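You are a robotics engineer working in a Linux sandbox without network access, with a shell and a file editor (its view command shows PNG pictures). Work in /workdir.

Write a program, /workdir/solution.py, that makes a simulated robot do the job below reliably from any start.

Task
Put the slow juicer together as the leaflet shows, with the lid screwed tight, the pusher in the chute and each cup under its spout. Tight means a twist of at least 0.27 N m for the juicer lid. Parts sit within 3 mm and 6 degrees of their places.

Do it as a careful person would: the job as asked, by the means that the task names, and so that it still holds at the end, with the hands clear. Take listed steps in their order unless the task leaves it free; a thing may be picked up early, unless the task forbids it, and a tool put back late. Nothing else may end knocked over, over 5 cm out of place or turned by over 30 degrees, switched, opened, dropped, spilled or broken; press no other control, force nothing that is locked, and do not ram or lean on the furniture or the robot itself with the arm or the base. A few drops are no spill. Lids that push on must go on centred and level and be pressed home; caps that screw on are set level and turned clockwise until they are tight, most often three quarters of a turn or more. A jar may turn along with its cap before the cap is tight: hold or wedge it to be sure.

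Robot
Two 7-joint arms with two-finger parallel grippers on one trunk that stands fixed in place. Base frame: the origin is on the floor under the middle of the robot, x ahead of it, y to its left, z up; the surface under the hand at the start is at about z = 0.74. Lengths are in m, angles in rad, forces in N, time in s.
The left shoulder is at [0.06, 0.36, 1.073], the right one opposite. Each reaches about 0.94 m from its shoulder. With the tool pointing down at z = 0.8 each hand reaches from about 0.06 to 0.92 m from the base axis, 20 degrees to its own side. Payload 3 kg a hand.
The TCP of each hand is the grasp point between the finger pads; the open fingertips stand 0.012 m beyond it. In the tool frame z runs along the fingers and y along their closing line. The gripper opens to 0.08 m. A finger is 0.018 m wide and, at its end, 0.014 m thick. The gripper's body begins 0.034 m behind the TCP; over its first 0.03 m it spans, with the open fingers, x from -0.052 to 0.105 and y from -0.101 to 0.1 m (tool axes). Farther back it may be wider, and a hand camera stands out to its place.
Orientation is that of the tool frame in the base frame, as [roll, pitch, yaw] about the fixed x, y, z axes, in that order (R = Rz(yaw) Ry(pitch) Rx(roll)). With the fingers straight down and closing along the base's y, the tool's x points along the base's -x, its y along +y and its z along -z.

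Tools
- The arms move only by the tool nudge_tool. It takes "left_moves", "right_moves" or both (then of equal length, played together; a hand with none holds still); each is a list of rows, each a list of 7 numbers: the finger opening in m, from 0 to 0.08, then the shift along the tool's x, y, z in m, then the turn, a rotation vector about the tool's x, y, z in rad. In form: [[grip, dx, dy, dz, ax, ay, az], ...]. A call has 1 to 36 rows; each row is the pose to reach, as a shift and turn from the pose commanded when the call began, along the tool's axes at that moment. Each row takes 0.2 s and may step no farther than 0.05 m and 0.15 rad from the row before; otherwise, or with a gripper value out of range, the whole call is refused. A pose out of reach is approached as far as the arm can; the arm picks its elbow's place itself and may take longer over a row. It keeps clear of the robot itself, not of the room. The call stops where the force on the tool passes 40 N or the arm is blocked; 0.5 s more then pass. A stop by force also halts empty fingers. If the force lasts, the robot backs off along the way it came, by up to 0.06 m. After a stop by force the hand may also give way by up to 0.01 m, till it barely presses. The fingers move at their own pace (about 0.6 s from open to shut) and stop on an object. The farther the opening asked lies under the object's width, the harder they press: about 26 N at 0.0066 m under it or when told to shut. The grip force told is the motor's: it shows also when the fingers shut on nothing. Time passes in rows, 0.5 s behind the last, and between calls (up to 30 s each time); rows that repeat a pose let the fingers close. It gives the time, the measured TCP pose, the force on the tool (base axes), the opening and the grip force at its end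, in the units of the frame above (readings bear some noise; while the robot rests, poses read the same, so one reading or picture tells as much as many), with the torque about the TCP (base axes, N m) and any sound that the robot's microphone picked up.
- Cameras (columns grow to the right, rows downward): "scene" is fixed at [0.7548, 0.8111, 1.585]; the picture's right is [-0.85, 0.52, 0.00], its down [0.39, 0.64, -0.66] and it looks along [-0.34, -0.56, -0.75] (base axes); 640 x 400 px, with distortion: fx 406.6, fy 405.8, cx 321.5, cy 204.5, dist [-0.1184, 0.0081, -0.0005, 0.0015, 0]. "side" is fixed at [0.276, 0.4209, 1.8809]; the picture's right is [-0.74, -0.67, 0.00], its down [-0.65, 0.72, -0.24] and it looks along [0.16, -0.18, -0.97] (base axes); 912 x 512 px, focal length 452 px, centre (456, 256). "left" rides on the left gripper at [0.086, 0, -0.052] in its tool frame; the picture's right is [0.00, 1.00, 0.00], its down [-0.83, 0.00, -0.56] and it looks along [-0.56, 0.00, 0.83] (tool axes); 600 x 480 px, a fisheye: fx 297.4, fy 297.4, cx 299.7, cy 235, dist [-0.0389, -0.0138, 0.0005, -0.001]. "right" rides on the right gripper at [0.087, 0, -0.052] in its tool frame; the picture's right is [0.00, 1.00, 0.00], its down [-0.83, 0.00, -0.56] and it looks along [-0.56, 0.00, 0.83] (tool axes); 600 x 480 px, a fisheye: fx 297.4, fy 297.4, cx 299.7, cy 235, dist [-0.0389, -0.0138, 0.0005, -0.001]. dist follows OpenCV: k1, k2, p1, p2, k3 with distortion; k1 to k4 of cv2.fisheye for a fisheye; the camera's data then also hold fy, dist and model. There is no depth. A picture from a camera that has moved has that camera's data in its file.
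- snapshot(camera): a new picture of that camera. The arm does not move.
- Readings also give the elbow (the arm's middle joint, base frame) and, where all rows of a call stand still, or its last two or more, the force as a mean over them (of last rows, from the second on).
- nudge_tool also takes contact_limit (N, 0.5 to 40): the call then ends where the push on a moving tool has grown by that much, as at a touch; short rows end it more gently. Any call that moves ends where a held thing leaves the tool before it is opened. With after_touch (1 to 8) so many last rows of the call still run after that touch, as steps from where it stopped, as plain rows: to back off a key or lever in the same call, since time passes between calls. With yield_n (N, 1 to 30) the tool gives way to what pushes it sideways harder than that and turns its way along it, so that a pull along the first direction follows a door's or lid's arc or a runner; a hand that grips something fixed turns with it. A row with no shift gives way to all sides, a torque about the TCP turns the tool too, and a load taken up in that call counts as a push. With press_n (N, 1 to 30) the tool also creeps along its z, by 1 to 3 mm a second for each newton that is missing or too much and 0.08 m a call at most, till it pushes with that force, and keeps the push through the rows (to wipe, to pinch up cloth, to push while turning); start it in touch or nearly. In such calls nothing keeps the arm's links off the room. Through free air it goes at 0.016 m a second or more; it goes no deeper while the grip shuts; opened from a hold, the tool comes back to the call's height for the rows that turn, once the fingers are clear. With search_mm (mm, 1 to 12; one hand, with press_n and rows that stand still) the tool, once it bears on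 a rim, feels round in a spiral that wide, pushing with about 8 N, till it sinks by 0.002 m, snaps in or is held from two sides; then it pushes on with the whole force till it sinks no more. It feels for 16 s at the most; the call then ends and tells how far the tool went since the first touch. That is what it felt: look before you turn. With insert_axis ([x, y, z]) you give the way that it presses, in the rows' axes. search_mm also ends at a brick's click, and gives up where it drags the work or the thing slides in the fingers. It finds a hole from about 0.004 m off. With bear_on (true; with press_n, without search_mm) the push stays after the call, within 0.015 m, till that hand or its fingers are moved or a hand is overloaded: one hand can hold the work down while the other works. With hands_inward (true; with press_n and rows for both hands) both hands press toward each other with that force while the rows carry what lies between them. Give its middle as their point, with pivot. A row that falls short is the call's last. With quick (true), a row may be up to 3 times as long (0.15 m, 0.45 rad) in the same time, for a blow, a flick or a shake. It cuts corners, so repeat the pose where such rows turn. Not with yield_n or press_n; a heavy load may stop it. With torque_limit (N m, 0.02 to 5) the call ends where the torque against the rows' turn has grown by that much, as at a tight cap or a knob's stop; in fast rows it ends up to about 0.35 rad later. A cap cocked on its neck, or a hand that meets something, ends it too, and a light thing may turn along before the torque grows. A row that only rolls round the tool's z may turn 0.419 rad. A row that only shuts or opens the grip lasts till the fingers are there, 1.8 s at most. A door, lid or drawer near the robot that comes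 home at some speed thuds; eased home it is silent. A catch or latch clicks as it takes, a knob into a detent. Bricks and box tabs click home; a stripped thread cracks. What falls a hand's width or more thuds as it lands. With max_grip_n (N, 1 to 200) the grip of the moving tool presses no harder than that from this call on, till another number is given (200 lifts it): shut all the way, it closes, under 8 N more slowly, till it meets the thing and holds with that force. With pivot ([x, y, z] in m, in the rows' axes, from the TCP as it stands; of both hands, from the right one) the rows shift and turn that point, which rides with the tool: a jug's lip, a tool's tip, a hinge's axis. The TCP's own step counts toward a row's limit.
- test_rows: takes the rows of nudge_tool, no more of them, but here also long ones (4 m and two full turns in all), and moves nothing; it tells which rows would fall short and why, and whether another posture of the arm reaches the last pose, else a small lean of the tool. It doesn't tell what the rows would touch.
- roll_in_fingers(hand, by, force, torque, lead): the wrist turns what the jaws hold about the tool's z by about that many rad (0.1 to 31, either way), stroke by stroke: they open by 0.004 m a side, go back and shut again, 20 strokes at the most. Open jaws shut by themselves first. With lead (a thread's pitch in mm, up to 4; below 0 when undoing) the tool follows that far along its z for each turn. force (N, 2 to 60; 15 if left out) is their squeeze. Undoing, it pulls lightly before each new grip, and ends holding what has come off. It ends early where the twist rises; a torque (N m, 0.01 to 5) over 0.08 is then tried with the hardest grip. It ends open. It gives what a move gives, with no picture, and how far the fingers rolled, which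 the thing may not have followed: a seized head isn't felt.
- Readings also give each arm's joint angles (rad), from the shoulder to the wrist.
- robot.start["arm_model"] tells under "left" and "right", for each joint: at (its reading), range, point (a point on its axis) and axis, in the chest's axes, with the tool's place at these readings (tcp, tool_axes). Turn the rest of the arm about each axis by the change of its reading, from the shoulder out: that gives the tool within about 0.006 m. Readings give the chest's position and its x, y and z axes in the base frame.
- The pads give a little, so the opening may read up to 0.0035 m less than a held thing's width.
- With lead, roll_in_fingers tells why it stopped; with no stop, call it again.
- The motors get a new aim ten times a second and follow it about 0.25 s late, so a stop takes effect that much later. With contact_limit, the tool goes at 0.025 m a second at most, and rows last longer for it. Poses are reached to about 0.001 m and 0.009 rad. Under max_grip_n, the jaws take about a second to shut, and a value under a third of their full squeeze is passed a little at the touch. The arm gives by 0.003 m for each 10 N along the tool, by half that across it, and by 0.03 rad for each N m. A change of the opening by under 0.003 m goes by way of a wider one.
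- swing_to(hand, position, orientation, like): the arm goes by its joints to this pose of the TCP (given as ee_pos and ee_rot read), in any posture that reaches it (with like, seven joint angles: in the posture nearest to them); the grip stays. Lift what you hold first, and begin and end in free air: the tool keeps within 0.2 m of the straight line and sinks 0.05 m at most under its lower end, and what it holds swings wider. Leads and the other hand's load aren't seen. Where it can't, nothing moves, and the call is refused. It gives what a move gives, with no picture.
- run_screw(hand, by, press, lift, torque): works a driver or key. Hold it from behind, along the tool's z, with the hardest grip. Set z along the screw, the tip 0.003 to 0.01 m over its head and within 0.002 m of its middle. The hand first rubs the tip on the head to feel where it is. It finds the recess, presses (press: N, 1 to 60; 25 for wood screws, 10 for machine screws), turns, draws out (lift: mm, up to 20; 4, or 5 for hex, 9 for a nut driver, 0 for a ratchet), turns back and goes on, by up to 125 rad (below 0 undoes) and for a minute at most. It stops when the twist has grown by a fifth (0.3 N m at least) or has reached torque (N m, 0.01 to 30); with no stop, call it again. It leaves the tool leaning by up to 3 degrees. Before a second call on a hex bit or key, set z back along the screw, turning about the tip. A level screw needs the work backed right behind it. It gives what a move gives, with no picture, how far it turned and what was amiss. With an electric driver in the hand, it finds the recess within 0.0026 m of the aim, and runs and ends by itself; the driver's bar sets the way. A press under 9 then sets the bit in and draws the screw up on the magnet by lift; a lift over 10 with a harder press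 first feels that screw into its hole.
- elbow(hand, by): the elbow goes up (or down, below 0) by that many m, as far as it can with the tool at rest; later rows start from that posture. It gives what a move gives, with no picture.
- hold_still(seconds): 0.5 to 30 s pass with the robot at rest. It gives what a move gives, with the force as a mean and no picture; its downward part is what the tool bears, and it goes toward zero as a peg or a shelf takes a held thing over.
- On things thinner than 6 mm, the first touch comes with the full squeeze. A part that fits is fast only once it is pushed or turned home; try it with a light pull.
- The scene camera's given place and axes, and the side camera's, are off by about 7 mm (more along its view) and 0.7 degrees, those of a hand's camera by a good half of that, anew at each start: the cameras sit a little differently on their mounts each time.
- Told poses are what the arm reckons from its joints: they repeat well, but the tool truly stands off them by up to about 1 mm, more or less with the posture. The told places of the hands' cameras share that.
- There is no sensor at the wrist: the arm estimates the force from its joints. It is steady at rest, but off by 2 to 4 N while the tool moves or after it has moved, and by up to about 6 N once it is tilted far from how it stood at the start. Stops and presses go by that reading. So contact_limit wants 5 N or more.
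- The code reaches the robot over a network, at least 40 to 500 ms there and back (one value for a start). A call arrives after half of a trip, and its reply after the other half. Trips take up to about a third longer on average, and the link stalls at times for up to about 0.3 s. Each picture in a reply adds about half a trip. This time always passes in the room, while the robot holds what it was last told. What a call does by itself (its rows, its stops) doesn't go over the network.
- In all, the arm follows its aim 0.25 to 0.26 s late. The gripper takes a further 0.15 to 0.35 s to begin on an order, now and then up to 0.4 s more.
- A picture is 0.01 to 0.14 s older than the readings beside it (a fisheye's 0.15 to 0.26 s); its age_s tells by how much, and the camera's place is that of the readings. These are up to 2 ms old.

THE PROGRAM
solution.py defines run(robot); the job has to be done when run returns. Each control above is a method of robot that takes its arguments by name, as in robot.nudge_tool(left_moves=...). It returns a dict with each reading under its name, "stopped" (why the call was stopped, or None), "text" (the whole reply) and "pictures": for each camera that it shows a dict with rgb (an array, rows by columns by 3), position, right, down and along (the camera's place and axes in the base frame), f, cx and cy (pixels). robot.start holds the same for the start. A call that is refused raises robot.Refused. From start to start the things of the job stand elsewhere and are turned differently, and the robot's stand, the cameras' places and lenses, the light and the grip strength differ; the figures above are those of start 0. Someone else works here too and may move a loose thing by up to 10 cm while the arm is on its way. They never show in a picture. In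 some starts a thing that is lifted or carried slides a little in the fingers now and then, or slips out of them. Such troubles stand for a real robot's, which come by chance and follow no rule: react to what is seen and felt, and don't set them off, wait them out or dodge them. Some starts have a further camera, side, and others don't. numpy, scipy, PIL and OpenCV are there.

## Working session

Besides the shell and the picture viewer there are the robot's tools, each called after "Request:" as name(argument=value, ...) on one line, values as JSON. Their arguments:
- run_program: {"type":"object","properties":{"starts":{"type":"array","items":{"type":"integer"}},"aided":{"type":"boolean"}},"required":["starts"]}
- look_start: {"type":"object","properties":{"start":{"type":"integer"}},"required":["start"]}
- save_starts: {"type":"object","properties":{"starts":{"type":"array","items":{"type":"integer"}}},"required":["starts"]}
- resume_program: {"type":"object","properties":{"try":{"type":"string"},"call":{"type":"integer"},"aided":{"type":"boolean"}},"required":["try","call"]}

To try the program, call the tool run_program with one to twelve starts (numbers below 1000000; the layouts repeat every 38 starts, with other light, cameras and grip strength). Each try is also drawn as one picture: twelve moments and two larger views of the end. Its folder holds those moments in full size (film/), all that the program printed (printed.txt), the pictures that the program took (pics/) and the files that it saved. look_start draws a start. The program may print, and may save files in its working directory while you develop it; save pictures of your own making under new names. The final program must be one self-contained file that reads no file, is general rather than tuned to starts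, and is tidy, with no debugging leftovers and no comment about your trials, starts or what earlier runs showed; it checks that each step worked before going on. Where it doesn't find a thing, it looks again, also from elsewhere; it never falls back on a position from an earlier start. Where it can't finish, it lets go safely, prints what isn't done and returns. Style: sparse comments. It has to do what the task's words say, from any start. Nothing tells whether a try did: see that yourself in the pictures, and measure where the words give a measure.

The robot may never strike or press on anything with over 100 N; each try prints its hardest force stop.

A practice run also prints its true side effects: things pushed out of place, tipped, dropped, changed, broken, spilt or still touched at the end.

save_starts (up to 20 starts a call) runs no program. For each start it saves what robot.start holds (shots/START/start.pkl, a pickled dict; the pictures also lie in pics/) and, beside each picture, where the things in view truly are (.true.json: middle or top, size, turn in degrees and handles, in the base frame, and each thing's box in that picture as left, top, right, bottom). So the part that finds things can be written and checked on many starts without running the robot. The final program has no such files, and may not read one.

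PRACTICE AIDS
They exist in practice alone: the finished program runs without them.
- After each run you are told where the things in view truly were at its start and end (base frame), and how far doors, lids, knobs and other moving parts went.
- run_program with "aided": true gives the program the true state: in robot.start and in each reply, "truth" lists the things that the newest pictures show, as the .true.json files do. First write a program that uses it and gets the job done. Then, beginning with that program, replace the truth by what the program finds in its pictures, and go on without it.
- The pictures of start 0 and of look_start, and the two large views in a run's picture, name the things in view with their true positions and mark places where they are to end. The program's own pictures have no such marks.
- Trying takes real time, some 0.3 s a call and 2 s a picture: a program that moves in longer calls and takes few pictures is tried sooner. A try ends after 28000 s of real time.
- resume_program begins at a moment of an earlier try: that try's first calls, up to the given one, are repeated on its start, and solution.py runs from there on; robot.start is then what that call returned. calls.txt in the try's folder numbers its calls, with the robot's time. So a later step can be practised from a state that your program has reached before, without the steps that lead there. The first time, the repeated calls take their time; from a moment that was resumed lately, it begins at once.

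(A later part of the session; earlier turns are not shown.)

```bash
cd /workdir; python3 -c "
import pickle,json,glob
import numpy as np
for i in range(20):
    s=pickle.load(open(f'shots/{i}/start.pkl','rb'))
    T={}
    for f in glob.glob(f'shots/{i}/pics/*.true.json'):
        for t in json.load(open(f))['things']: T[t['name']]=t
    print('---',i,list(s['pictures']),s['left_ee_pos'],s['right_ee_pos'],s['chest position'],s['chest axes'][0], s['pictures']['scene']['position'])
    for n,t in sorted(T.items()): print('   ',n,t['centre'],t['size'],t['yaw'],t['tilt'],t['foot_top_z'],{k:v for k,v in t.items() if k not in ('name','centre','size','yaw','tilt','foot_top_z','box')})
" | head -330
```

```text
--- 0 ['scene', 'right', 'left', 'side'] [0.5055, 0.3925, 1.1628] [0.5584, -0.057, 1.1223] [0.0001, -0.0, 1.0731] [1.0, 0.0004, 0.0] [0.7548 0.8111 1.585 ]
    auger [0.689, -0.273, 0.782] [0.06, 0.06, 0.084] -69.0 0 [0.74, 0.824] {}
    bearing block [0.845, 0.377, 1.419] [0.028, 0.018, 0.017] -90.0 0 [1.411, 1.428] {}
    juice cup [0.412, 0.205, 0.779] [0.056, 0.055, 0.078] 163.0 0 [0.74, 0.818] {}
    juicer basket board [0.518, 0.414, 0.745] [0.26, 0.3, 0.011] -97.0 0 [0.74, 0.751] {}
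    juicer bowl [0.587, 0.519, 0.777] [0.168, 0.1, 0.052] -108.0 0 [0.751, 0.803] {}
    juicer lid [0.544, -0.14, 0.804] [0.109, 0.109, 0.106] 81.0 0 [0.751, 0.857] {}
    juicer lid board [0.519, -0.182, 0.745] [0.26, 0.3, 0.011] -93.0 0 [0.74, 0.751] {}
    pulp cup [0.461, -0.335, 0.784] [0.056, 0.055, 0.078] 4.0 16 [0.738, 0.83] {}
    pusher [0.365, -0.332, 0.774] [0.048, 0.048, 0.068] -109.0 0 [0.74, 0.808] {}
    shaft seal [0.597, -0.292, 0.756] [0.032, 0.032, 0.01] -62.0 0 [0.751, 0.761] {}
    sieve basket [0.401, 0.344, 0.789] [0.081, 0.081, 0.076] -49.0 0 [0.751, 0.827] {}
    slow juicer base [0.565, 0.1, 0.808] [0.256, 0.128, 0.137] -90.0 0 [0.74, 0.877] {}
    slow juicer leaflet [0.83, 0.117, 0.873] [0.42, 0.193, 0.265] -95.0 0 [0.74, 1.005] {}
    wiper cage [0.397, 0.506, 0.782] [0.092, 0.092, 0.062] -108.0 0 [0.751, 0.813] {}
--- 1 ['scene', 'right', 'left', 'side'] [0.5217, 0.1936, 1.079] [0.5189, -0.2688, 1.1463] [0.0001, -0.0, 1.073] [1.0, 0.0004, 0.0] [0.1703 0.6391 2.0761]
    auger [0.464, -0.578, 0.768] [0.06, 0.06, 0.084] 179.0 83 [0.721, 0.815] {}
    juice cup [0.452, -0.042, 0.779] [0.056, 0.055, 0.078] -19.0 0 [0.74, 0.818] {}
    juicer basket board [0.568, 0.245, 0.745] [0.26, 0.3, 0.011] -94.0 0 [0.74, 0.751] {}
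    juicer bowl [0.679, 0.297, 0.777] [0.168, 0.1, 0.052] -47.0 0 [0.751, 0.803] {}
    juicer lid [0.607, -0.325, 0.804] [0.109, 0.109, 0.106] 81.0 0 [0.751, 0.857] {}
    juicer lid board [0.594, -0.364, 0.745] [0.26, 0.3, 0.011] -96.0 0 [0.74, 0.751] {}
    pulp cup [0.481, -0.248, 0.79] [0.056, 0.055, 0.078] -100.0 0 [0.751, 0.829] {}
    pusher [0.689, -0.526, 0.774] [0.048, 0.048, 0.068] -4.0 0 [0.74, 0.808] {}
    shaft seal [0.49, -0.149, 0.745] [0.032, 0.032, 0.01] 120.0 0 [0.74, 0.75] {}
    sieve basket [0.393, 0.099, 0.778] [0.081, 0.081, 0.076] -125.0 0 [0.74, 0.816] {}
    slow juicer base [0.615, -0.05, 0.808] [0.256, 0.128, 0.137] -90.0 0 [0.74, 0.877] {}
    wiper cage [0.429, 0.36, 0.779] [0.092, 0.092, 0.062] -100.0 11 [0.737, 0.821] {}
--- 2 ['scene', 'right', 'left', 'side'] [0.6645, 0.1197, 1.1314] [0.5571, -0.3184, 1.133] [0.0002, -0.0002, 1.0733] [1.0, 0.0, 0.0] [0.3032 0.7067 1.4695]
    auger [0.701, -0.623, 0.768] [0.06, 0.06, 0.084] -170.0 83 [0.727, 0.809] {}
    juice cup [0.431, -0.127, 0.779] [0.056, 0.055, 0.078] 161.0 0 [0.74, 0.818] {}
    juicer basket board [0.552, 0.189, 0.745] [0.26, 0.3, 0.011] -91.0 0 [0.74, 0.751] {}
    juicer bowl [0.657, 0.268, 0.777] [0.168, 0.1, 0.052] 17.0 0 [0.751, 0.803] {}
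    juicer lid [0.658, -0.329, 0.804] [0.109, 0.109, 0.106] -69.0 0 [0.751, 0.857] {}
    juicer lid board [0.557, -0.415, 0.745] [0.26, 0.3, 0.011] -86.0 0 [0.74, 0.751] {}
    pulp cup [0.431, -0.44, 0.79] [0.056, 0.055, 0.078] -108.0 0 [0.751, 0.829] {}
    pusher [0.57, -0.458, 0.785] [0.048, 0.048, 0.068] -147.0 0 [0.751, 0.819] {}
    shaft seal [0.77, -0.415, 0.745] [0.032, 0.032, 0.01] -43.0 0 [0.74, 0.75] {}
    sieve basket [0.46, 0.099, 0.789] [0.081, 0.081, 0.076] -40.0 0 [0.751, 0.827] {}
    slow juicer base [0.615, -0.1, 0.808] [0.256, 0.128, 0.137] -90.0 0 [0.74, 0.877] {}
    slow juicer leaflet [0.882, -0.074, 0.873] [0.42, 0.193, 0.265] -82.0 0 [0.74, 1.005] {}
    wiper cage [0.428, 0.271, 0.782] [0.092, 0.092, 0.062] 55.0 0 [0.751, 0.813] {}
--- 3 ['scene', 'right', 'left', 'side'] [0.535, 0.2071, 1.1296] [0.487, -0.1948, 1.1116] [-0.0, -0.0001, 1.0729] [1.0, 0.0, 0.0] [0.2904 0.8242 1.5326]
    auger [0.598, -0.483, 0.768] [0.06, 0.06, 0.084] -171.0 83 [0.724, 0.812] {}
    juice cup [0.456, -0.011, 0.779] [0.056, 0.055, 0.078] -94.0 0 [0.74, 0.818] {}
    juicer basket board [0.585, 0.345, 0.745] [0.26, 0.3, 0.011] -88.0 0 [0.74, 0.751] {}
    juicer bowl [0.507, 0.291, 0.777] [0.168, 0.1, 0.052] -111.0 0 [0.751, 0.803] {}
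    juicer lid [0.641, -0.207, 0.804] [0.109, 0.109, 0.106] -87.0 0 [0.751, 0.857] {}
    juicer lid board [0.569, -0.265, 0.745] [0.26, 0.3, 0.011] -87.0 0 [0.74, 0.751] {}
    pulp cup [0.395, -0.362, 0.784] [0.056, 0.055, 0.078] 50.0 14 [0.736, 0.832] {}
    pusher [0.774, -0.238, 0.774] [0.048, 0.048, 0.068] 13.0 0 [0.74, 0.808] {}
    shaft seal [0.625, -0.298, 0.756] [0.032, 0.032, 0.01] 166.0 0 [0.751, 0.761] {}
    sieve basket [0.744, 0.196, 0.783] [0.081, 0.081, 0.076] -91.0 15 [0.733, 0.833] {}
    slow juicer base [0.615, 0.05, 0.808] [0.256, 0.128, 0.137] -90.0 0 [0.74, 0.877] {}
    wiper cage [0.551, 0.492, 0.779] [0.092, 0.092, 0.062] -178.0 11 [0.74, 0.818] {}
--- 4 ['scene', 'right', 'left', 'side'] [0.5173, 0.1197, 1.1286] [0.5311, -0.3706, 1.1297] [-0.0, 0.0, 1.073] [1.0, 0.0, 0.0] [0.0876 0.735  1.5305]
    auger [0.316, -0.525, 0.782] [0.06, 0.06, 0.084] 71.0 0 [0.74, 0.824] {}
    bearing block [0.745, 0.227, 1.419] [0.028, 0.018, 0.017] -90.0 0 [1.411, 1.428] {}
    juice cup [0.456, -0.352, 0.79] [0.056, 0.055, 0.078] -4.0 0 [0.751, 0.829] {}
    juicer basket board [0.417, 0.247, 0.745] [0.26, 0.3, 0.011] -98.0 0 [0.74, 0.751] {}
    juicer bowl [0.472, 0.311, 0.777] [0.168, 0.1, 0.052] 112.0 0 [0.751, 0.803] {}
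    juicer lid [0.557, -0.251, 0.804] [0.109, 0.109, 0.106] 95.0 0 [0.75, 0.858] {}
    juicer lid board [0.438, -0.34, 0.745] [0.26, 0.3, 0.011] -91.0 0 [0.74, 0.751] {}
    pulp cup [0.424, -0.532, 0.779] [0.056, 0.055, 0.078] -103.0 0 [0.74, 0.818] {}
    pusher [0.371, -0.333, 0.785] [0.048, 0.048, 0.068] 153.0 0 [0.751, 0.819] {}
    shaft seal [0.58, -0.354, 0.756] [0.032, 0.032, 0.01] 124.0 0 [0.751, 0.761] {}
    sieve basket [0.305, 0.015, 0.778] [0.081, 0.081, 0.076] 149.0 0 [0.74, 0.816] {}
    slow juicer base [0.465, -0.05, 0.808] [0.256, 0.128, 0.137] -90.0 0 [0.74, 0.877] {}
    thumb nut [0.815, -0.447, 1.419] [0.026, 0.026, 0.016] -90.0 0 [1.411, 1.427] {}
    wiper cage [0.31, 0.411, 0.778] [0.092, 0.092, 0.062] 123.0 9 [0.738, 0.818] {}
--- 5 ['scene', 'right', 'left', 'side'] [0.5241, 0.1989, 1.0955] [0.4668, -0.2216, 1.1523] [0.0, 0.0, 1.0731] [1.0, 0.0, 0.0] [-0.3675  0.7948  2.3195]
    auger [0.473, -0.431, 0.782] [0.06, 0.06, 0.084] -71.0 0 [0.74, 0.824] {}
    bearing block [0.795, 0.327, 1.419] [0.028, 0.018, 0.017] -90.0 0 [1.411, 1.428] {}
    juice cup [0.355, -0.213, 0.79] [0.056, 0.055, 0.078] -174.0 0 [0.751, 0.829] {}
    juicer basket board [0.471, 0.357, 0.745] [0.26, 0.3, 0.011] -96.0 0 [0.74, 0.751] {}
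    juicer bowl [0.528, 0.453, 0.777] [0.168, 0.1, 0.052] -99.0 0 [0.751, 0.803] {}
    juicer lid [0.64, -0.371, 0.799] [0.109, 0.109, 0.106] 87.0 7 [0.737, 0.862] {}
    juicer lid board [0.49, -0.242, 0.745] [0.26, 0.3, 0.011] -90.0 0 [0.74, 0.751] {}
    pulp cup [0.316, -0.059, 0.779] [0.056, 0.055, 0.078] -41.0 0 [0.74, 0.818] {}
    pusher [0.473, -0.141, 0.785] [0.048, 0.048, 0.068] 126.0 0 [0.751, 0.819] {}
    shaft seal [0.422, -0.275, 0.756] [0.032, 0.032, 0.01] 62.0 0 [0.751, 0.761] {}
    sieve basket [0.442, 0.254, 0.789] [0.081, 0.081, 0.076] 169.0 0 [0.751, 0.827] {}
    slow juicer base [0.515, 0.05, 0.808] [0.256, 0.128, 0.137] -90.0 0 [0.74, 0.877] {}
    slow juicer leaflet [0.81, 0.08, 0.873] [0.42, 0.193, 0.265] -78.0 0 [0.74, 1.005] {}
    thumb nut [0.805, -0.347, 1.419] [0.026, 0.026, 0.016] -90.0 0 [1.411, 1.427] {}
    wiper cage [0.385, 0.454, 0.782] [0.092, 0.092, 0.062] 83.0 0 [0.751, 0.813] {}
--- 6 ['scene', 'right', 'left', 'side'] [0.5723, 0.204, 1.1289] [0.6425, -0.2114, 1.0698] [-0.0001, 0.0002, 1.0731] [1.0, 0.0004, 0.0] [-0.0186  0.7141  1.4435]
    auger [0.714, -0.415, 0.782] [0.06, 0.06, 0.084] -6.0 0 [0.74, 0.824] {}
    juice cup [0.492, -0.394, 0.779] [0.056, 0.055, 0.078] -10.0 0 [0.74, 0.818] {}
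    juicer basket board [0.663, 0.355, 0.745] [0.26, 0.3, 0.011] -96.0 0 [0.74, 0.751] {}
    juicer bowl [0.801, 0.42, 0.777] [0.168, 0.1, 0.052] -111.0 0 [0.751, 0.803] {}
    juicer lid [0.645, -0.168, 0.804] [0.109, 0.109, 0.106] -151.0 0 [0.751, 0.857] {}
    juicer lid board [0.636, -0.234, 0.745] [0.26, 0.3, 0.011] -90.0 0 [0.74, 0.751] {}
    pulp cup [0.504, -0.025, 0.779] [0.056, 0.055, 0.078] -63.0 0 [0.74, 0.818] {}
    pusher [0.625, -0.423, 0.762] [0.048, 0.048, 0.068] -166.0 82 [0.725, 0.8] {}
    shaft seal [0.847, -0.309, 0.745] [0.032, 0.032, 0.01] 151.0 0 [0.74, 0.75] {}
    sieve basket [0.476, 0.185, 0.778] [0.081, 0.081, 0.076] 26.0 0 [0.74, 0.816] {}
    slow juicer base [0.665, 0.05, 0.808] [0.256, 0.128, 0.137] -90.0 0 [0.74, 0.877] {}
    wiper cage [0.553, 0.488, 0.78] [0.092, 0.092, 0.062] 41.0 12 [0.738, 0.821] {}
--- 7 ['scene', 'right', 'left', 'side'] [0.6283, 0.1833, 1.0631] [0.5142, -0.2586, 1.0865] [0.0001, -0.0, 1.0729] [1.0, 0.0004, 0.0] [0.1531 0.6986 1.4317]
    auger [0.593, -0.175, 0.782] [0.06, 0.06, 0.084] -1.0 0 [0.74, 0.824] {}
    bearing block [0.787, 0.177, 1.419] [0.028, 0.018, 0.017] -90.0 0 [1.411, 1.428] {}
    juice cup [0.315, -0.173, 0.779] [0.056, 0.055, 0.078] -179.0 0 [0.74, 0.818] {}
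    juicer basket board [0.429, 0.2, 0.745] [0.26, 0.3, 0.011] -99.0 0 [0.74, 0.751] {}
    juicer bowl [0.476, 0.124, 0.777] [0.168, 0.1, 0.052] -174.0 0 [0.751, 0.803] {}
    juicer lid [0.498, -0.338, 0.804] [0.109, 0.109, 0.106] -116.0 0 [0.751, 0.857] {}
    juicer lid board [0.466, -0.392, 0.745] [0.26, 0.3, 0.011] -89.0 0 [0.74, 0.751] {}
    mash pan [0.805, 0.273, 1.433] [0.089, 0.124, 0.044] -90.0 0 [1.411, 1.455] {}
    pulp cup [0.285, -0.29, 0.779] [0.056, 0.055, 0.078] -165.0 0 [0.74, 0.818] {}
    pusher [0.449, -0.581, 0.774] [0.048, 0.048, 0.068] 178.0 0 [0.74, 0.808] {}
    shaft seal [0.609, -0.456, 0.756] [0.032, 0.032, 0.01] -23.0 0 [0.751, 0.761] {}
    sieve basket [0.265, 0.046, 0.778] [0.081, 0.081, 0.076] 138.0 0 [0.74, 0.816] {}
    slow juicer base [0.465, -0.1, 0.808] [0.256, 0.128, 0.137] -90.0 0 [0.74, 0.877] {}
    slow juicer leaflet [0.783, -0.078, 0.873] [0.42, 0.193, 0.265] -97.0 0 [0.74, 1.005] {}
    wiper cage [0.39, 0.313, 0.782] [0.092, 0.092, 0.062] 30.0 0 [0.751, 0.813] {}
--- 8 ['scene', 'right', 'left', 'side'] [0.6303, 0.1751, 1.1122] [0.6084, -0.2581, 1.1594] [-0.0002, 0.0, 1.0731] [1.0, 0.0004, 0.0] [0.3416 0.2209 1.8906]
    auger [0.682, -0.093, 0.782] [0.06, 0.06, 0.084] 10.0 0 [0.74, 0.824] {}
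    bearing block [0.845, 0.227, 1.419] [0.028, 0.018, 0.017] -90.0 0 [1.411, 1.428] {}
    juice cup [0.469, -0.365, 0.79] [0.056, 0.055, 0.078] -9.0 0 [0.751, 0.829] {}
    juicer basket board [0.547, 0.25, 0.745] [0.26, 0.3, 0.011] -79.0 0 [0.74, 0.751] {}
    juicer bowl [0.643, 0.338, 0.777] [0.168, 0.1, 0.052] -19.0 0 [0.751, 0.803] {}
    juicer lid [0.665, -0.301, 0.804] [0.109, 0.109, 0.106] -98.0 0 [0.751, 0.857] {}
    juicer lid board [0.55, -0.37, 0.745] [0.26, 0.3, 0.011] -97.0 0 [0.74, 0.751] {}
    pulp cup [0.426, -0.141, 0.779] [0.056, 0.055, 0.078] 45.0 0 [0.74, 0.818] {}
    pusher [0.624, -0.453, 0.785] [0.048, 0.048, 0.068] 117.0 0 [0.751, 0.819] {}
    shaft seal [0.637, -0.524, 0.751] [0.032, 0.032, 0.01] -122.0 26 [0.737, 0.764] {}
    sieve basket [0.377, -0.035, 0.778] [0.081, 0.081, 0.076] 79.0 0 [0.74, 0.816] {}
    slow juicer base [0.565, -0.05, 0.808] [0.256, 0.128, 0.137] -90.0 0 [0.74, 0.877] {}
    slow juicer leaflet [0.868, -0.065, 0.873] [0.42, 0.193, 0.265] -82.0 0 [0.74, 1.005] {}
    wiper cage [0.561, 0.165, 0.782] [0.092, 0.092, 0.062] 92.0 0 [0.751, 0.813] {}
--- 9 ['scene', 'right', 'left', 'side'] [0.5087, 0.1458, 1.1071] [0.5699, -0.2313, 1.0597] [0.0001, -0.0, 1.073] [1.0, 0.0004, 0.0] [-0.085   0.0117  1.5008]
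    auger [0.731, -0.291, 0.768] [0.06, 0.06, 0.084] 78.0 83 [0.723, 0.813] {}
    bearing block [0.795, 0.277, 1.419] [0.028, 0.018, 0.017] -90.0 0 [1.411, 1.428] {}
    juice cup [0.433, -0.333, 0.79] [0.056, 0.055, 0.078] -157.0 0 [0.751, 0.829] {}
    juicer basket board [0.477, 0.315, 0.745] [0.26, 0.3, 0.011] -93.0 0 [0.74, 0.751] {}
    juicer bowl [0.612, 0.247, 0.777] [0.168, 0.1, 0.052] 81.0 0 [0.751, 0.803] {}
    juicer lid [0.543, -0.235, 0.804] [0.109, 0.109, 0.106] -77.0 0 [0.751, 0.857] {}
    juicer lid board [0.516, -0.299, 0.745] [0.26, 0.3, 0.011] -84.0 0 [0.74, 0.751] {}
    pulp cup [0.343, -0.093, 0.779] [0.056, 0.055, 0.078] 178.0 0 [0.74, 0.818] {}
    pusher [0.591, -0.413, 0.785] [0.048, 0.048, 0.068] 112.0 0 [0.751, 0.819] {}
    shaft seal [0.527, -0.405, 0.756] [0.032, 0.032, 0.01] 89.0 0 [0.751, 0.761] {}
    sieve basket [0.336, 0.088, 0.778] [0.081, 0.081, 0.076] 173.0 0 [0.74, 0.816] {}
    slow juicer base [0.515, 0.0, 0.808] [0.256, 0.128, 0.137] -90.0 0 [0.74, 0.877] {}
    slow juicer leaflet [0.82, -0.013, 0.873] [0.42, 0.193, 0.265] -82.0 0 [0.74, 1.005] {}
    wiper cage [0.336, 0.408, 0.782] [0.092, 0.092, 0.062] 179.0 0 [0.751, 0.813] {}
--- 10 ['scene', 'right', 'left', 'side'] [0.5661, 0.1781, 1.1647] [0.5367, -0.2358, 1.0779] [-0.0001, -0.0002, 1.0731] [1.0, 0.0, 0.0] [0.3033 0.7484 1.5727]
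    auger [0.485, -0.462, 0.782] [0.06, 0.06, 0.084] -61.0 0 [0.74, 0.824] {}
    bearing block [0.829, 0.277, 1.419] [0.028, 0.018, 0.017] -90.0 0 [1.411, 1.428] {}
    crank [0.801, 0.206, 1.458] [0.031, 0.064, 0.044] -90.0 90 [1.423, 1.493] {}
    juice cup [0.624, -0.358, 0.779] [0.056, 0.055, 0.078] 10.0 0 [0.74, 0.818] {}
    juicer bowl [0.494, 0.399, 0.777] [0.168, 0.1, 0.052] 94.0 0 [0.751, 0.803] {}
    juicer lid [0.423, -0.253, 0.804] [0.109, 0.109, 0.106] -105.0 0 [0.751, 0.857] {}
    juicer lid board [0.44, -0.292, 0.745] [0.26, 0.3, 0.011] -90.0 0 [0.74, 0.751] {}
    mash pan [0.805, 0.373, 1.433] [0.089, 0.124, 0.044] -90.0 0 [1.411, 1.455] {}
    pulp cup [0.296, -0.211, 0.79] [0.056, 0.055, 0.078] 111.0 0 [0.751, 0.829] {}
    pusher [0.347, -0.459, 0.774] [0.048, 0.048, 0.068] -152.0 0 [0.74, 0.808] {}
    shaft seal [0.28, -0.29, 0.751] [0.032, 0.032, 0.01] 56.0 27 [0.737, 0.766] {}
    sieve basket [0.271, -0.076, 0.778] [0.081, 0.081, 0.076] -118.0 0 [0.74, 0.816] {}
    slow juicer base [0.465, 0.0, 0.808] [0.256, 0.128, 0.137] -90.0 0 [0.74, 0.877] {}
    wiper cage [0.338, 0.421, 0.782] [0.092, 0.092, 0.062] -166.0 0 [0.751, 0.813] {}
--- 11 ['scene', 'right', 'left', 'side'] [0.5834, 0.2557, 1.1483] [0.5751, -0.3638, 1.1188] [0.0001, 0.0, 1.073] [1.0, 0.0, 0.0] [0.2882 0.6407 1.6158]
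    auger [0.63, -0.468, 0.782] [0.06, 0.06, 0.084] -102.0 0 [0.74, 0.824] {}
    juice cup [0.68, -0.13, 0.779] [0.056, 0.055, 0.078] 104.0 0 [0.74, 0.818] {}
    juicer basket board [0.566, 0.329, 0.745] [0.26, 0.3, 0.011] -85.0 0 [0.74, 0.751] {}
    juicer bowl [0.717, 0.377, 0.777] [0.168, 0.1, 0.052] 63.0 11 [0.734, 0.819] {}
    juicer lid [0.652, -0.319, 0.804] [0.109, 0.109, 0.106] -16.0 0 [0.751, 0.857] {}
    juicer lid board [0.54, -0.292, 0.745] [0.26, 0.3, 0.011] -90.0 0 [0.74, 0.751] {}
    pulp cup [0.453, -0.334, 0.79] [0.056, 0.055, 0.078] 76.0 0 [0.751, 0.829] {}
    pusher [0.602, -0.189, 0.785] [0.048, 0.048, 0.068] 6.0 0 [0.751, 0.819] {}
    shaft seal [0.423, -0.027, 0.745] [0.032, 0.032, 0.01] -108.0 0 [0.74, 0.75] {}
    sieve basket [0.432, 0.097, 0.778] [0.081, 0.081, 0.076] 32.0 0 [0.74, 0.816] {}
    slow juicer base [0.565, 0.0, 0.808] [0.256, 0.128, 0.137] -90.0 0 [0.74, 0.877] {}
    thumb nut [0.855, -0.397, 1.419] [0.026, 0.026, 0.016] -90.0 0 [1.411, 1.427] {}
    wiper cage [0.549, 0.291, 0.782] [0.092, 0.092, 0.062] -35.0 0 [0.751, 0.813] {}
--- 12 ['scene', 'right', 'left', 'side'] [0.6117, 0.3367, 1.1044] [0.6335, -0.2288, 1.076] [-0.0001, -0.0, 1.073] [1.0, 0.0004, 0.0] [0.2091 0.7678 1.5551]
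    auger [0.414, -0.163, 0.793] [0.06, 0.06, 0.084] -13.0 0 [0.751, 0.835] {}
    bearing block [0.929, 0.327, 1.419] [0.028, 0.018, 0.017] -90.0 0 [1.411, 1.428] {}
    juice cup [0.372, -0.403, 0.779] [0.056, 0.055, 0.078] 82.0 0 [0.74, 0.818] {}
    juicer basket board [0.521, 0.332, 0.745] [0.26, 0.3, 0.011] -87.0 0 [0.74, 0.751] {}
    juicer bowl [0.642, 0.319, 0.777] [0.168, 0.1, 0.052] 74.0 0 [0.751, 0.803] {}
    juicer lid [0.569, -0.203, 0.804] [0.109, 0.109, 0.106] 150.0 0 [0.751, 0.857] {}
    juicer lid board [0.54, -0.242, 0.745] [0.26, 0.3, 0.011] -90.0 0 [0.74, 0.751] {}
    mash pan [0.905, 0.423, 1.433] [0.089, 0.124, 0.044] -90.0 0 [1.411, 1.455] {}
    pulp cup [0.428, -0.001, 0.779] [0.056, 0.055, 0.078] 134.0 0 [0.74, 0.818] {}
    pusher [0.58, -0.403, 0.774] [0.048, 0.048, 0.068] 72.0 0 [0.74, 0.808] {}
    shaft seal [0.613, -0.516, 0.745] [0.032, 0.032, 0.01] 124.0 0 [0.74, 0.75] {}
    sieve basket [0.401, 0.282, 0.789] [0.081, 0.081, 0.076] 98.0 0 [0.751, 0.827] {}
    slow juicer base [0.565, 0.05, 0.808] [0.256, 0.128, 0.137] -90.0 0 [0.74, 0.877] {}
    wiper cage [0.464, 0.434, 0.782] [0.092, 0.092, 0.062] 8.0 0 [0.751, 0.813] {}
--- 13 ['scene', 'right', 'left', 'side'] [0.5541, 0.1023, 1.1378] [0.476, -0.3003, 1.0774] [0.0, 0.0002, 1.073] [1.0, 0.0004, 0.0] [0.3016 0.6996 1.5056]
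    auger [0.414, -0.503, 0.793] [0.06, 0.06, 0.084] -137.0 0 [0.751, 0.835] {}
    bearing block [0.837, 0.227, 1.419] [0.028, 0.018, 0.017] -90.0 0 [1.411, 1.428] {}
    crank [0.851, 0.157, 1.458] [0.031, 0.064, 0.044] -90.0 90 [1.423, 1.493] {}
    juice cup [0.351, -0.26, 0.79] [0.056, 0.055, 0.078] 92.0 0 [0.751, 0.829] {}
    juicer basket board [0.504, 0.252, 0.745] [0.26, 0.3, 0.011] -92.0 0 [0.74, 0.751] {}
    juicer bowl [0.62, 0.291, 0.777] [0.168, 0.1, 0.052] 38.0 0 [0.751, 0.803] {}
    juicer lid [0.523, -0.295, 0.804] [0.109, 0.109, 0.106] -16.0 0 [0.751, 0.857] {}
    juicer lid board [0.482, -0.378, 0.745] [0.26, 0.3, 0.011] -94.0 0 [0.74, 0.751] {}
    pulp cup [0.677, -0.374, 0.779] [0.056, 0.055, 0.078] 170.0 0 [0.74, 0.818] {}
    pusher [0.301, -0.523, 0.774] [0.048, 0.048, 0.068] 144.0 0 [0.74, 0.808] {}
    shaft seal [0.329, -0.349, 0.754] [0.032, 0.032, 0.01] 145.0 47 [0.735, 0.772] {}
    sieve basket [0.37, 0.093, 0.778] [0.081, 0.081, 0.076] -80.0 0 [0.74, 0.816] {}
    slow juicer base [0.515, -0.05, 0.808] [0.256, 0.128, 0.137] -90.0 0 [0.74, 0.877] {}
    slow juicer leaflet [0.835, -0.052, 0.873] [0.42, 0.193, 0.265] -92.0 0 [0.74, 1.005] {}
    wiper cage [0.364, 0.323, 0.782] [0.092, 0.092, 0.062] 114.0 0 [0.751, 0.813] {}
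--- 14 ['scene', 'right', 'left', 'side'] [0.496, 0.1482, 1.1319] [0.5314, -0.2728, 1.0662] [-0.0001, -0.0001, 1.0731] [1.0, 0.0, 0.0] [0.7235 0.6985 1.6244]
    auger [0.843, -0.342, 0.782] [0.06, 0.06, 0.084] -16.0 0 [0.74, 0.824] {}
    juice cup [0.469, -0.249, 0.779] [0.056, 0.055, 0.078] -41.0 0 [0.74, 0.818] {}
    juicer basket board [0.641, 0.236, 0.745] [0.26, 0.3, 0.011] -86.0 0 [0.74, 0.751] {}
    juicer bowl [0.789, 0.245, 0.777] [0.168, 0.1, 0.052] -179.0 0 [0.751, 0.803] {}
    juicer lid [0.718, -0.364, 0.804] [0.109, 0.109, 0.106] 29.0 0 [0.751, 0.857] {}
    juicer lid board [0.66, -0.353, 0.745] [0.26, 0.3, 0.011] -86.0 0 [0.74, 0.751] {}
    pulp cup [0.701, -0.505, 0.784] [0.056, 0.055, 0.078] -26.0 16 [0.736, 0.832] {}
    pusher [0.84, -0.48, 0.774] [0.048, 0.048, 0.068] -138.0 0 [0.74, 0.808] {}
    shaft seal [0.65, -0.226, 0.756] [0.032, 0.032, 0.01] 65.0 0 [0.751, 0.761] {}
    sieve basket [0.606, 0.188, 0.789] [0.081, 0.081, 0.076] 162.0 0 [0.751, 0.827] {}
    slow juicer base [0.665, -0.05, 0.808] [0.256, 0.128, 0.137] -90.0 0 [0.74, 0.877] {}
    wiper cage [0.494, 0.362, 0.778] [0.092, 0.092, 0.062] 129.0 9 [0.74, 0.816] {}
--- 15 ['scene', 'right', 'left', 'side'] [0.4551, 0.3152, 1.1223] [0.6701, -0.1327, 1.134] [-0.0001, -0.0001, 1.0729] [1.0, 0.0, 0.0] [0.7093 1.1368 1.7862]
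    auger [0.664, -0.303, 0.793] [0.06, 0.06, 0.084] 5.0 0 [0.751, 0.835] {}
    juice cup [0.741, 0.09, 0.779] [0.056, 0.055, 0.078] -25.0 0 [0.74, 0.818] {}
    juicer basket board [0.613, 0.406, 0.745] [0.26, 0.3, 0.011] -85.0 0 [0.74, 0.751] {}
    juicer bowl [0.694, 0.52, 0.777] [0.168, 0.1, 0.052] -56.0 0 [0.751, 0.803] {}
    juicer lid [0.457, 0.077, 0.793] [0.109, 0.109, 0.106] -168.0 0 [0.74, 0.846] {}
    juicer lid board [0.572, -0.181, 0.745] [0.26, 0.3, 0.011] -87.0 0 [0.74, 0.751] {}
    pulp cup [0.497, -0.361, 0.779] [0.056, 0.055, 0.078] -83.0 0 [0.74, 0.818] {}
    pusher [0.465, -0.258, 0.785] [0.048, 0.048, 0.068] 145.0 0 [0.751, 0.819] {}
    shaft seal [0.853, -0.16, 0.745] [0.032, 0.032, 0.01] -75.0 0 [0.74, 0.75] {}
    sieve basket [0.499, 0.367, 0.789] [0.081, 0.081, 0.076] -42.0 0 [0.751, 0.827] {}
    slow juicer base [0.615, 0.1, 0.808] [0.256, 0.128, 0.137] -90.0 0 [0.74, 0.877] {}
    wiper cage [0.533, 0.504, 0.782] [0.092, 0.092, 0.062] -69.0 0 [0.751, 0.813] {}
--- 16 ['scene', 'right', 'left', 'side'] [0.5039, 0.1411, 1.1672] [0.5134, -0.2819, 1.0781] [0.0001, -0.0001, 1.0731] [1.0, 0.0004, 0.0] [0.3121 0.6237 1.6707]
    auger [0.328, -0.476, 0.782] [0.06, 0.06, 0.084] 87.0 0 [0.74, 0.824] {}
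    bearing block [0.829, 0.277, 1.419] [0.028, 0.018, 0.017] -90.0 0 [1.411, 1.428] {}
    crank [0.801, 0.207, 1.458] [0.031, 0.064, 0.044] -90.0 90 [1.423, 1.493] {}
    juice cup [0.314, -0.282, 0.79] [0.056, 0.055, 0.078] -152.0 0 [0.751, 0.829] {}
    juicer bowl [0.54, 0.387, 0.777] [0.168, 0.1, 0.052] -179.0 0 [0.751, 0.803] {}
    juicer lid [0.528, -0.222, 0.804] [0.109, 0.109, 0.106] -176.0 0 [0.751, 0.857] {}
    juicer lid board [0.409, -0.289, 0.745] [0.26, 0.3, 0.011] -93.0 0 [0.74, 0.751] {}
    pulp cup [0.322, -0.089, 0.779] [0.056, 0.055, 0.078] 32.0 0 [0.74, 0.818] {}
    pusher [0.545, -0.373, 0.785] [0.048, 0.048, 0.068] 15.0 0 [0.751, 0.819] {}
    shaft seal [0.426, -0.427, 0.753] [0.032, 0.032, 0.01] -133.0 35 [0.736, 0.769] {}
    sieve basket [0.315, 0.04, 0.778] [0.081, 0.081, 0.076] 44.0 0 [0.74, 0.816] {}
    slow juicer base [0.465, 0.0, 0.808] [0.256, 0.128, 0.137] -90.0 0 [0.74, 0.877] {}
    slow juicer leaflet [0.734, 0.037, 0.873] [0.42, 0.193, 0.265] -89.0 0 [0.74, 1.005] {}
    wiper cage [0.309, 0.257, 0.782] [0.092, 0.092, 0.062] 27.0 0 [0.751, 0.813] {}
--- 17 ['scene', 'right', 'left', 'side'] [0.6473, 0.1638, 1.0813] [0.4878, -0.2993, 1.06] [-0.0001, -0.0001, 1.073] [1.0, 0.0, 0.0] [ 0.6062 -0.3216  1.9406]
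    auger [0.693, -0.161, 0.782] [0.06, 0.06, 0.084] -167.0 0 [0.74, 0.824] {}
    bearing block [0.845, 0.227, 1.419] [0.028, 0.018, 0.017] -90.0 0 [1.411, 1.428] {}
    juice cup [0.486, -0.52, 0.779] [0.056, 0.055, 0.078] 18.0 0 [0.74, 0.818] {}
    juicer basket board [0.568, 0.27, 0.745] [0.26, 0.3, 0.011] -95.0 0 [0.74, 0.751] {}
    juicer bowl [0.596, 0.214, 0.777] [0.168, 0.1, 0.052] 156.0 0 [0.751, 0.803] {}
    juicer lid [0.46, -0.26, 0.804] [0.109, 0.109, 0.106] -83.0 0 [0.751, 0.857] {}
    juicer lid board [0.553, -0.331, 0.745] [0.26, 0.3, 0.011] -89.0 0 [0.74, 0.751] {}
    pulp cup [0.57, -0.4, 0.79] [0.056, 0.055, 0.078] 123.0 0 [0.751, 0.829] {}
    pusher [0.372, -0.427, 0.774] [0.048, 0.048, 0.068] 123.0 0 [0.74, 0.808] {}
    shaft seal [0.589, -0.594, 0.745] [0.032, 0.032, 0.01] -89.0 0 [0.74, 0.75] {}
    sieve basket [0.416, -0.063, 0.778] [0.081, 0.081, 0.076] 179.0 0 [0.74, 0.816] {}
    slow juicer base [0.565, -0.05, 0.808] [0.256, 0.128, 0.137] -90.0 0 [0.74, 0.877] {}
    slow juicer leaflet [0.877, -0.088, 0.873] [0.42, 0.193, 0.265] -88.0 0 [0.74, 1.005] {}
    wiper cage [0.496, 0.373, 0.782] [0.092, 0.092, 0.062] 77.0 0 [0.751, 0.813] {}
--- 18 ['scene', 'right', 'left', 'side'] [0.5767, 0.2653, 1.156] [0.5503, -0.2172, 1.123] [-0.0001, 0.0001, 1.073] [1.0, 0.0, 0.0] [0.2521 0.6562 1.5446]
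    auger [0.695, -0.153, 0.782] [0.06, 0.06, 0.084] -27.0 0 [0.74, 0.824] {}
    bearing block [0.929, 0.227, 1.419] [0.028, 0.018, 0.017] -90.0 0 [1.411, 1.428] {}
    juice cup [0.585, -0.292, 0.79] [0.056, 0.055, 0.078] 134.0 0 [0.751, 0.829] {}
    juicer basket board [0.555, 0.246, 0.745] [0.26, 0.3, 0.011] -83.0 0 [0.74, 0.751] {}
    juicer bowl [0.661, 0.289, 0.777] [0.168, 0.1, 0.052] 80.0 0 [0.751, 0.803] {}
    juicer lid [0.722, -0.373, 0.8] [0.109, 0.109, 0.106] -118.0 8 [0.737, 0.863] {}
    juicer lid board [0.54, -0.342, 0.745] [0.26, 0.3, 0.011] -90.0 0 [0.74, 0.751] {}
    mash pan [0.905, 0.323, 1.433] [0.089, 0.124, 0.044] -90.0 0 [1.411, 1.455] {}
    pulp cup [0.424, -0.518, 0.779] [0.056, 0.055, 0.078] -164.0 0 [0.74, 0.818] {}
    pusher [0.441, -0.402, 0.785] [0.048, 0.048, 0.068] -57.0 0 [0.751, 0.819] {}
    shaft seal [0.606, -0.55, 0.745] [0.032, 0.032, 0.01] 143.0 0 [0.74, 0.75] {}
    sieve basket [0.462, 0.205, 0.789] [0.081, 0.081, 0.076] -8.0 0 [0.751, 0.827] {}
    slow juicer base [0.565, -0.05, 0.808] [0.256, 0.128, 0.137] -90.0 0 [0.74, 0.877] {}
    wiper cage [0.458, 0.33, 0.782] [0.092, 0.092, 0.062] -159.0 0 [0.751, 0.813] {}
--- 19 ['scene', 'right', 'left', 'side'] [0.5431, -0.0271, 1.1646] [0.3742, -0.3687, 1.0671] [0.0, -0.0, 1.0729] [1.0, 0.0004, 0.0] [-0.0437 -0.4074  2.2168]
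    auger [0.42, -0.535, 0.793] [0.06, 0.06, 0.084] -17.0 0 [0.751, 0.835] {}
    bearing block [0.829, 0.177, 1.419] [0.028, 0.018, 0.017] -90.0 0 [1.411, 1.428] {}
    crank [0.801, 0.107, 1.458] [0.031, 0.064, 0.044] -90.0 90 [1.423, 1.493] {}
    juice cup [0.339, -0.239, 0.779] [0.056, 0.055, 0.078] -58.0 0 [0.74, 0.818] {}
    juicer bowl [0.505, 0.17, 0.777] [0.168, 0.1, 0.052] 37.0 0 [0.751, 0.803] {}
    juicer lid [0.583, -0.587, 0.799] [0.109, 0.109, 0.106] -101.0 7 [0.737, 0.861] {}
    juicer lid board [0.459, -0.428, 0.745] [0.26, 0.3, 0.011] -98.0 0 [0.74, 0.751] {}
    pulp cup [0.644, -0.472, 0.779] [0.056, 0.055, 0.078] -48.0 0 [0.74, 0.818] {}
    pusher [0.275, -0.47, 0.774] [0.048, 0.048, 0.068] -2.0 0 [0.74, 0.808] {}
    shaft seal [0.345, -0.581, 0.745] [0.032, 0.032, 0.01] 94.0 0 [0.74, 0.75] {}
    sieve basket [0.3, -0.088, 0.778] [0.081, 0.081, 0.076] 96.0 0 [0.74, 0.816] {}
    slow juicer base [0.465, -0.1, 0.808] [0.256, 0.128, 0.137] -90.0 0 [0.74, 0.877] {}
    slow juicer leaflet [0.788, -0.117, 0.873] [0.42, 0.193, 0.265] -90.0 0 [0.74, 1.005] {}
    wiper cage [0.3, 0.165, 0.782] [0.092, 0.092, 0.062] -78.0 0 [0.751, 0.813] {}
```

```bash
cd /workdir; mkdir -p v; python3 -c "
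import cv2
im=cv2.imread('shots/0/pics/000_side.png')
c=im[0:230,250:680]
cv2.imwrite('v/a.png',cv2.resize(c,None,fx=3.5,fy=3.5,interpolation=cv2.INTER_CUBIC))
im=cv2.imread('shots/0/pics/000_right.png')
cv2.imwrite('v/b.png',cv2.resize(im[::-1,::-1],None,fx=2.5,fy=2.5,interpolation=cv2.INTER_CUBIC))
"
```

```text
(no output)
```

View /workdir/v/a.png

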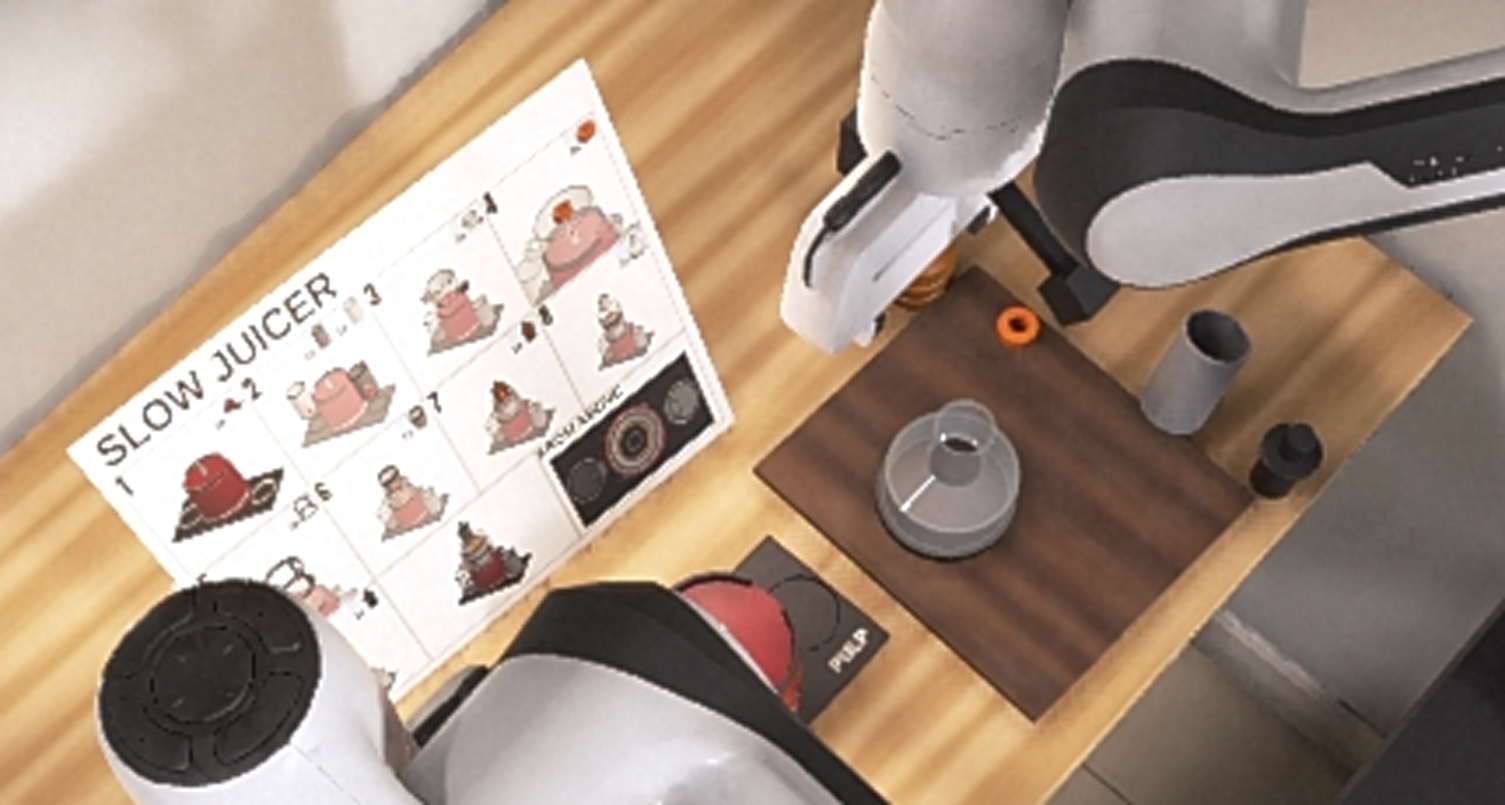

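View /workdir/v/b.png

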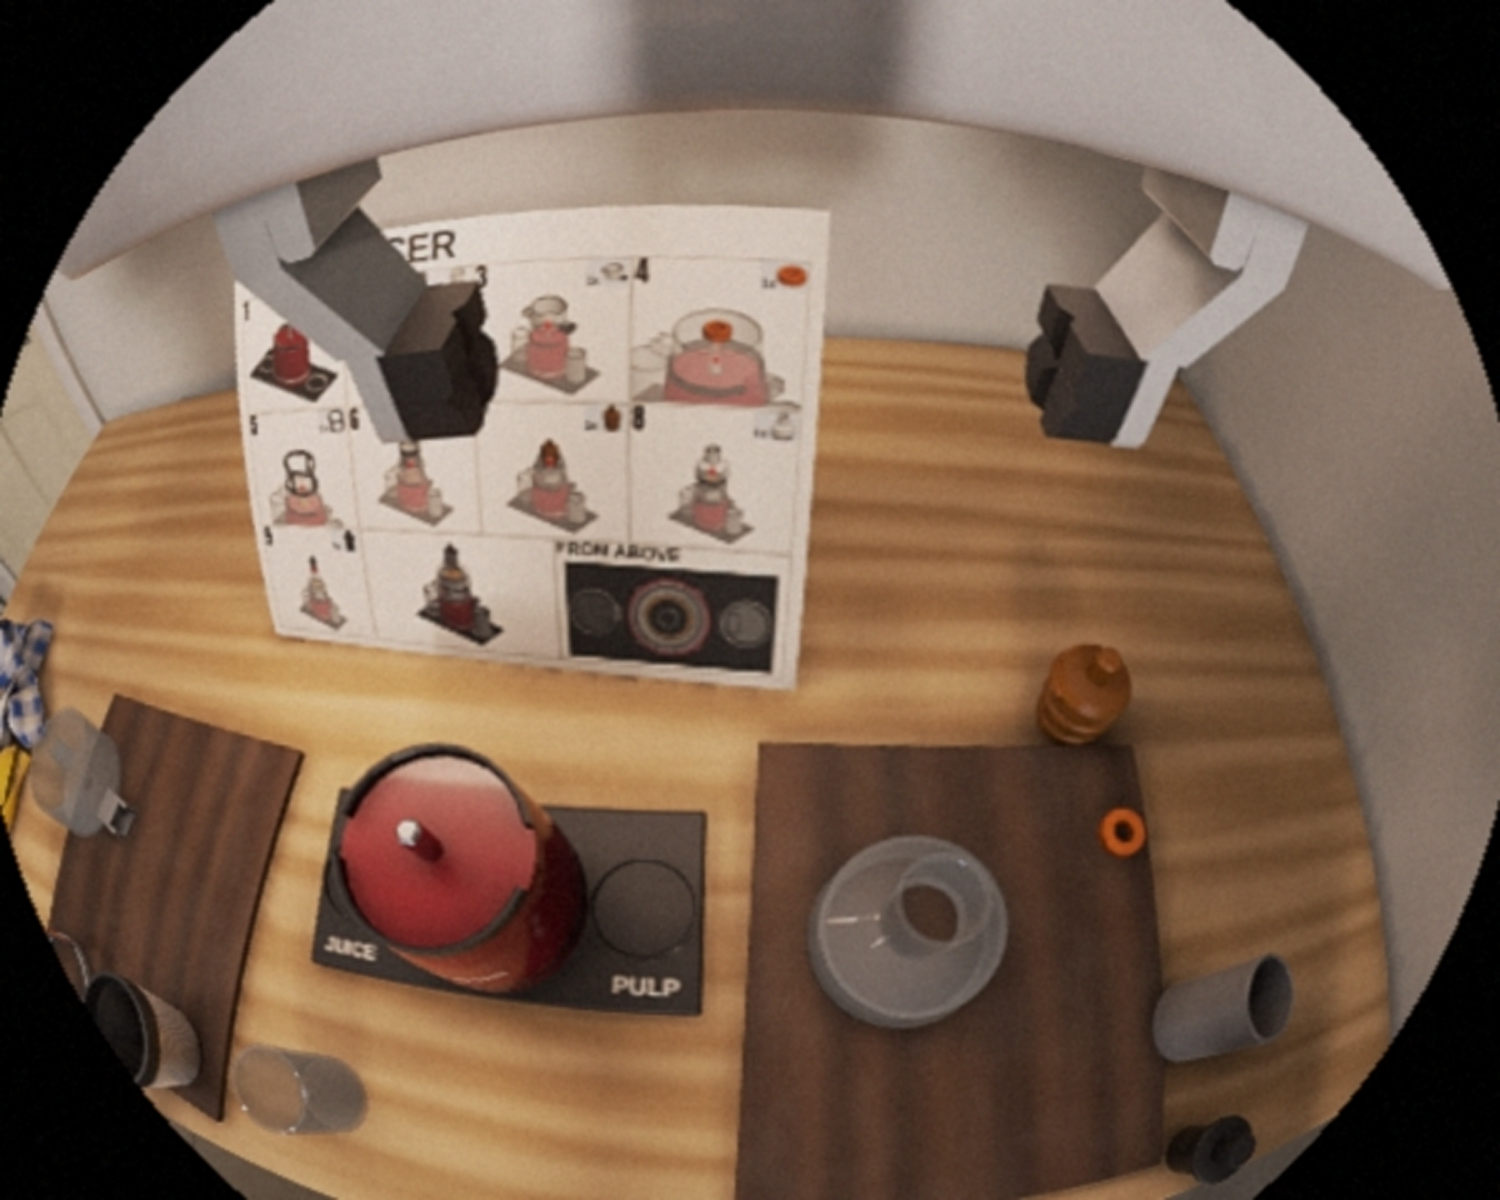

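```bash
mkdir -p /workdir/dev; cd /workdir; cat > dev/lib0.py <<'EOF'
import numpy as np, cv2, pickle, time
from scipy.spatial.transform import Rotation as Rot

def rpy(v): return Rot.from_euler('xyz', v).as_matrix()
def rotv(v): return Rot.from_rotvec(v).as_matrix()
def logr(R): return Rot.from_matrix(R).as_rotvec()
DOWN = np.diag([-1.0, 1.0, -1.0])
def down(yaw=0.0, pitch=0.0): return rotv([0, 0, yaw]) @ rotv([0, -pitch, 0]) @ DOWN
CAM_P = np.array([0.0865, 0, -0.052])
CAM_A = np.array([-0.562, 0, 0.827])

class Arm:
    def __init__(s, robot, name):
        s.robot, s.name = robot, name
        s.take(robot.start); s.sync(); s.grip = s.width
    def take(s, r):
        n = s.name
        s.r = r
        s.pos = np.array(r[n + '_ee_pos']); s.rot = rpy(r[n + '_ee_rot'])
        s.force = np.array(r[n + '_ft_force']); s.torque = np.array(r[n + '_ft_torque'])
        s.width = r[n + '_gripper_width']; s.q = np.array(r[n + '_joint angles'])
    def sync(s): s.p, s.R = s.pos.copy(), s.rot.copy()
    def move(s, p=None, R=None, grip=None, step=0.04, turn=0.13, hold=0, **kw):
        p = s.p if p is None else np.array(p, float); R = s.R if R is None else R
        if grip is not None: s.grip = grip
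        while True:
            d = s.R.T @ (p - s.p); w = logr(s.R.T @ R)
            n = max(1, int(np.ceil(max(np.linalg.norm(d) / step, np.linalg.norm(w) / turn))))
            m = min(n, 36 - hold)
            rows = [[s.grip, *(d * k / n), *(w * k / n)] for k in range(1, m + 1)]
            rows += [rows[-1]] * (hold if m == n else 0)
            r = s.robot.nudge_tool(**{s.name + '_moves': [[float(x) for x in q] for q in rows]}, **kw)
            s.take(r)
            if r['stopped']:
                s.sync(); print('stopped', r['stopped']); return r
            s.p, s.R = s.p + s.R @ d * m / n, s.R @ rotv(w * m / n)
            if m == n: return r
    def look_at(s, target, dist, yaw=0.0, pitch=0.0):
        R = down(yaw, pitch)
        return s.move(np.array(target) - R @ (CAM_A * dist + CAM_P), R)
EOF
cat > dev/e1.py <<'EOF'
def run(robot):
    L, R = Arm(robot, 'left'), Arm(robot, 'right')
    T = {t['name']: t for t in robot.start['truth']}
    print(robot.start['truth'])
    c = np.array(T['slow juicer leaflet']['centre']); yaw = np.radians(T['slow juicer leaflet']['yaw'] + 90)
    u = np.array([-np.sin(yaw), np.cos(yaw), 0]); f = np.array([np.cos(yaw), np.sin(yaw), 0])
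    up = 0.59 * f + 0.81 * np.array([0, 0, 1])
    r = R.move([0.45, -0.4, 1.12])
    print(r['text']); print(list(r), list(r['pictures']))
    out = []
    for b in (0.075, -0.005, -0.09):
        for a in (0.15, 0.05, -0.05, -0.15):
            r = L.look_at(c + a * u + b * up, 0.155 if b > -0.05 else 0.17, yaw, 0.2 if b > -0.05 else 0.0)
            print(np.round(L.pos - L.p, 4), np.round(logr(L.rot @ L.R.T), 4), r['clock'], list(r['pictures']))
            r = robot.snapshot(camera='left')
            out.append(r['pictures']['left'])
    print(r['text'])
    pickle.dump(out, open('leaf.pkl', 'wb'))
EOF
cat dev/lib0.py dev/e1.py > solution.py
```

```text
(no output)
```

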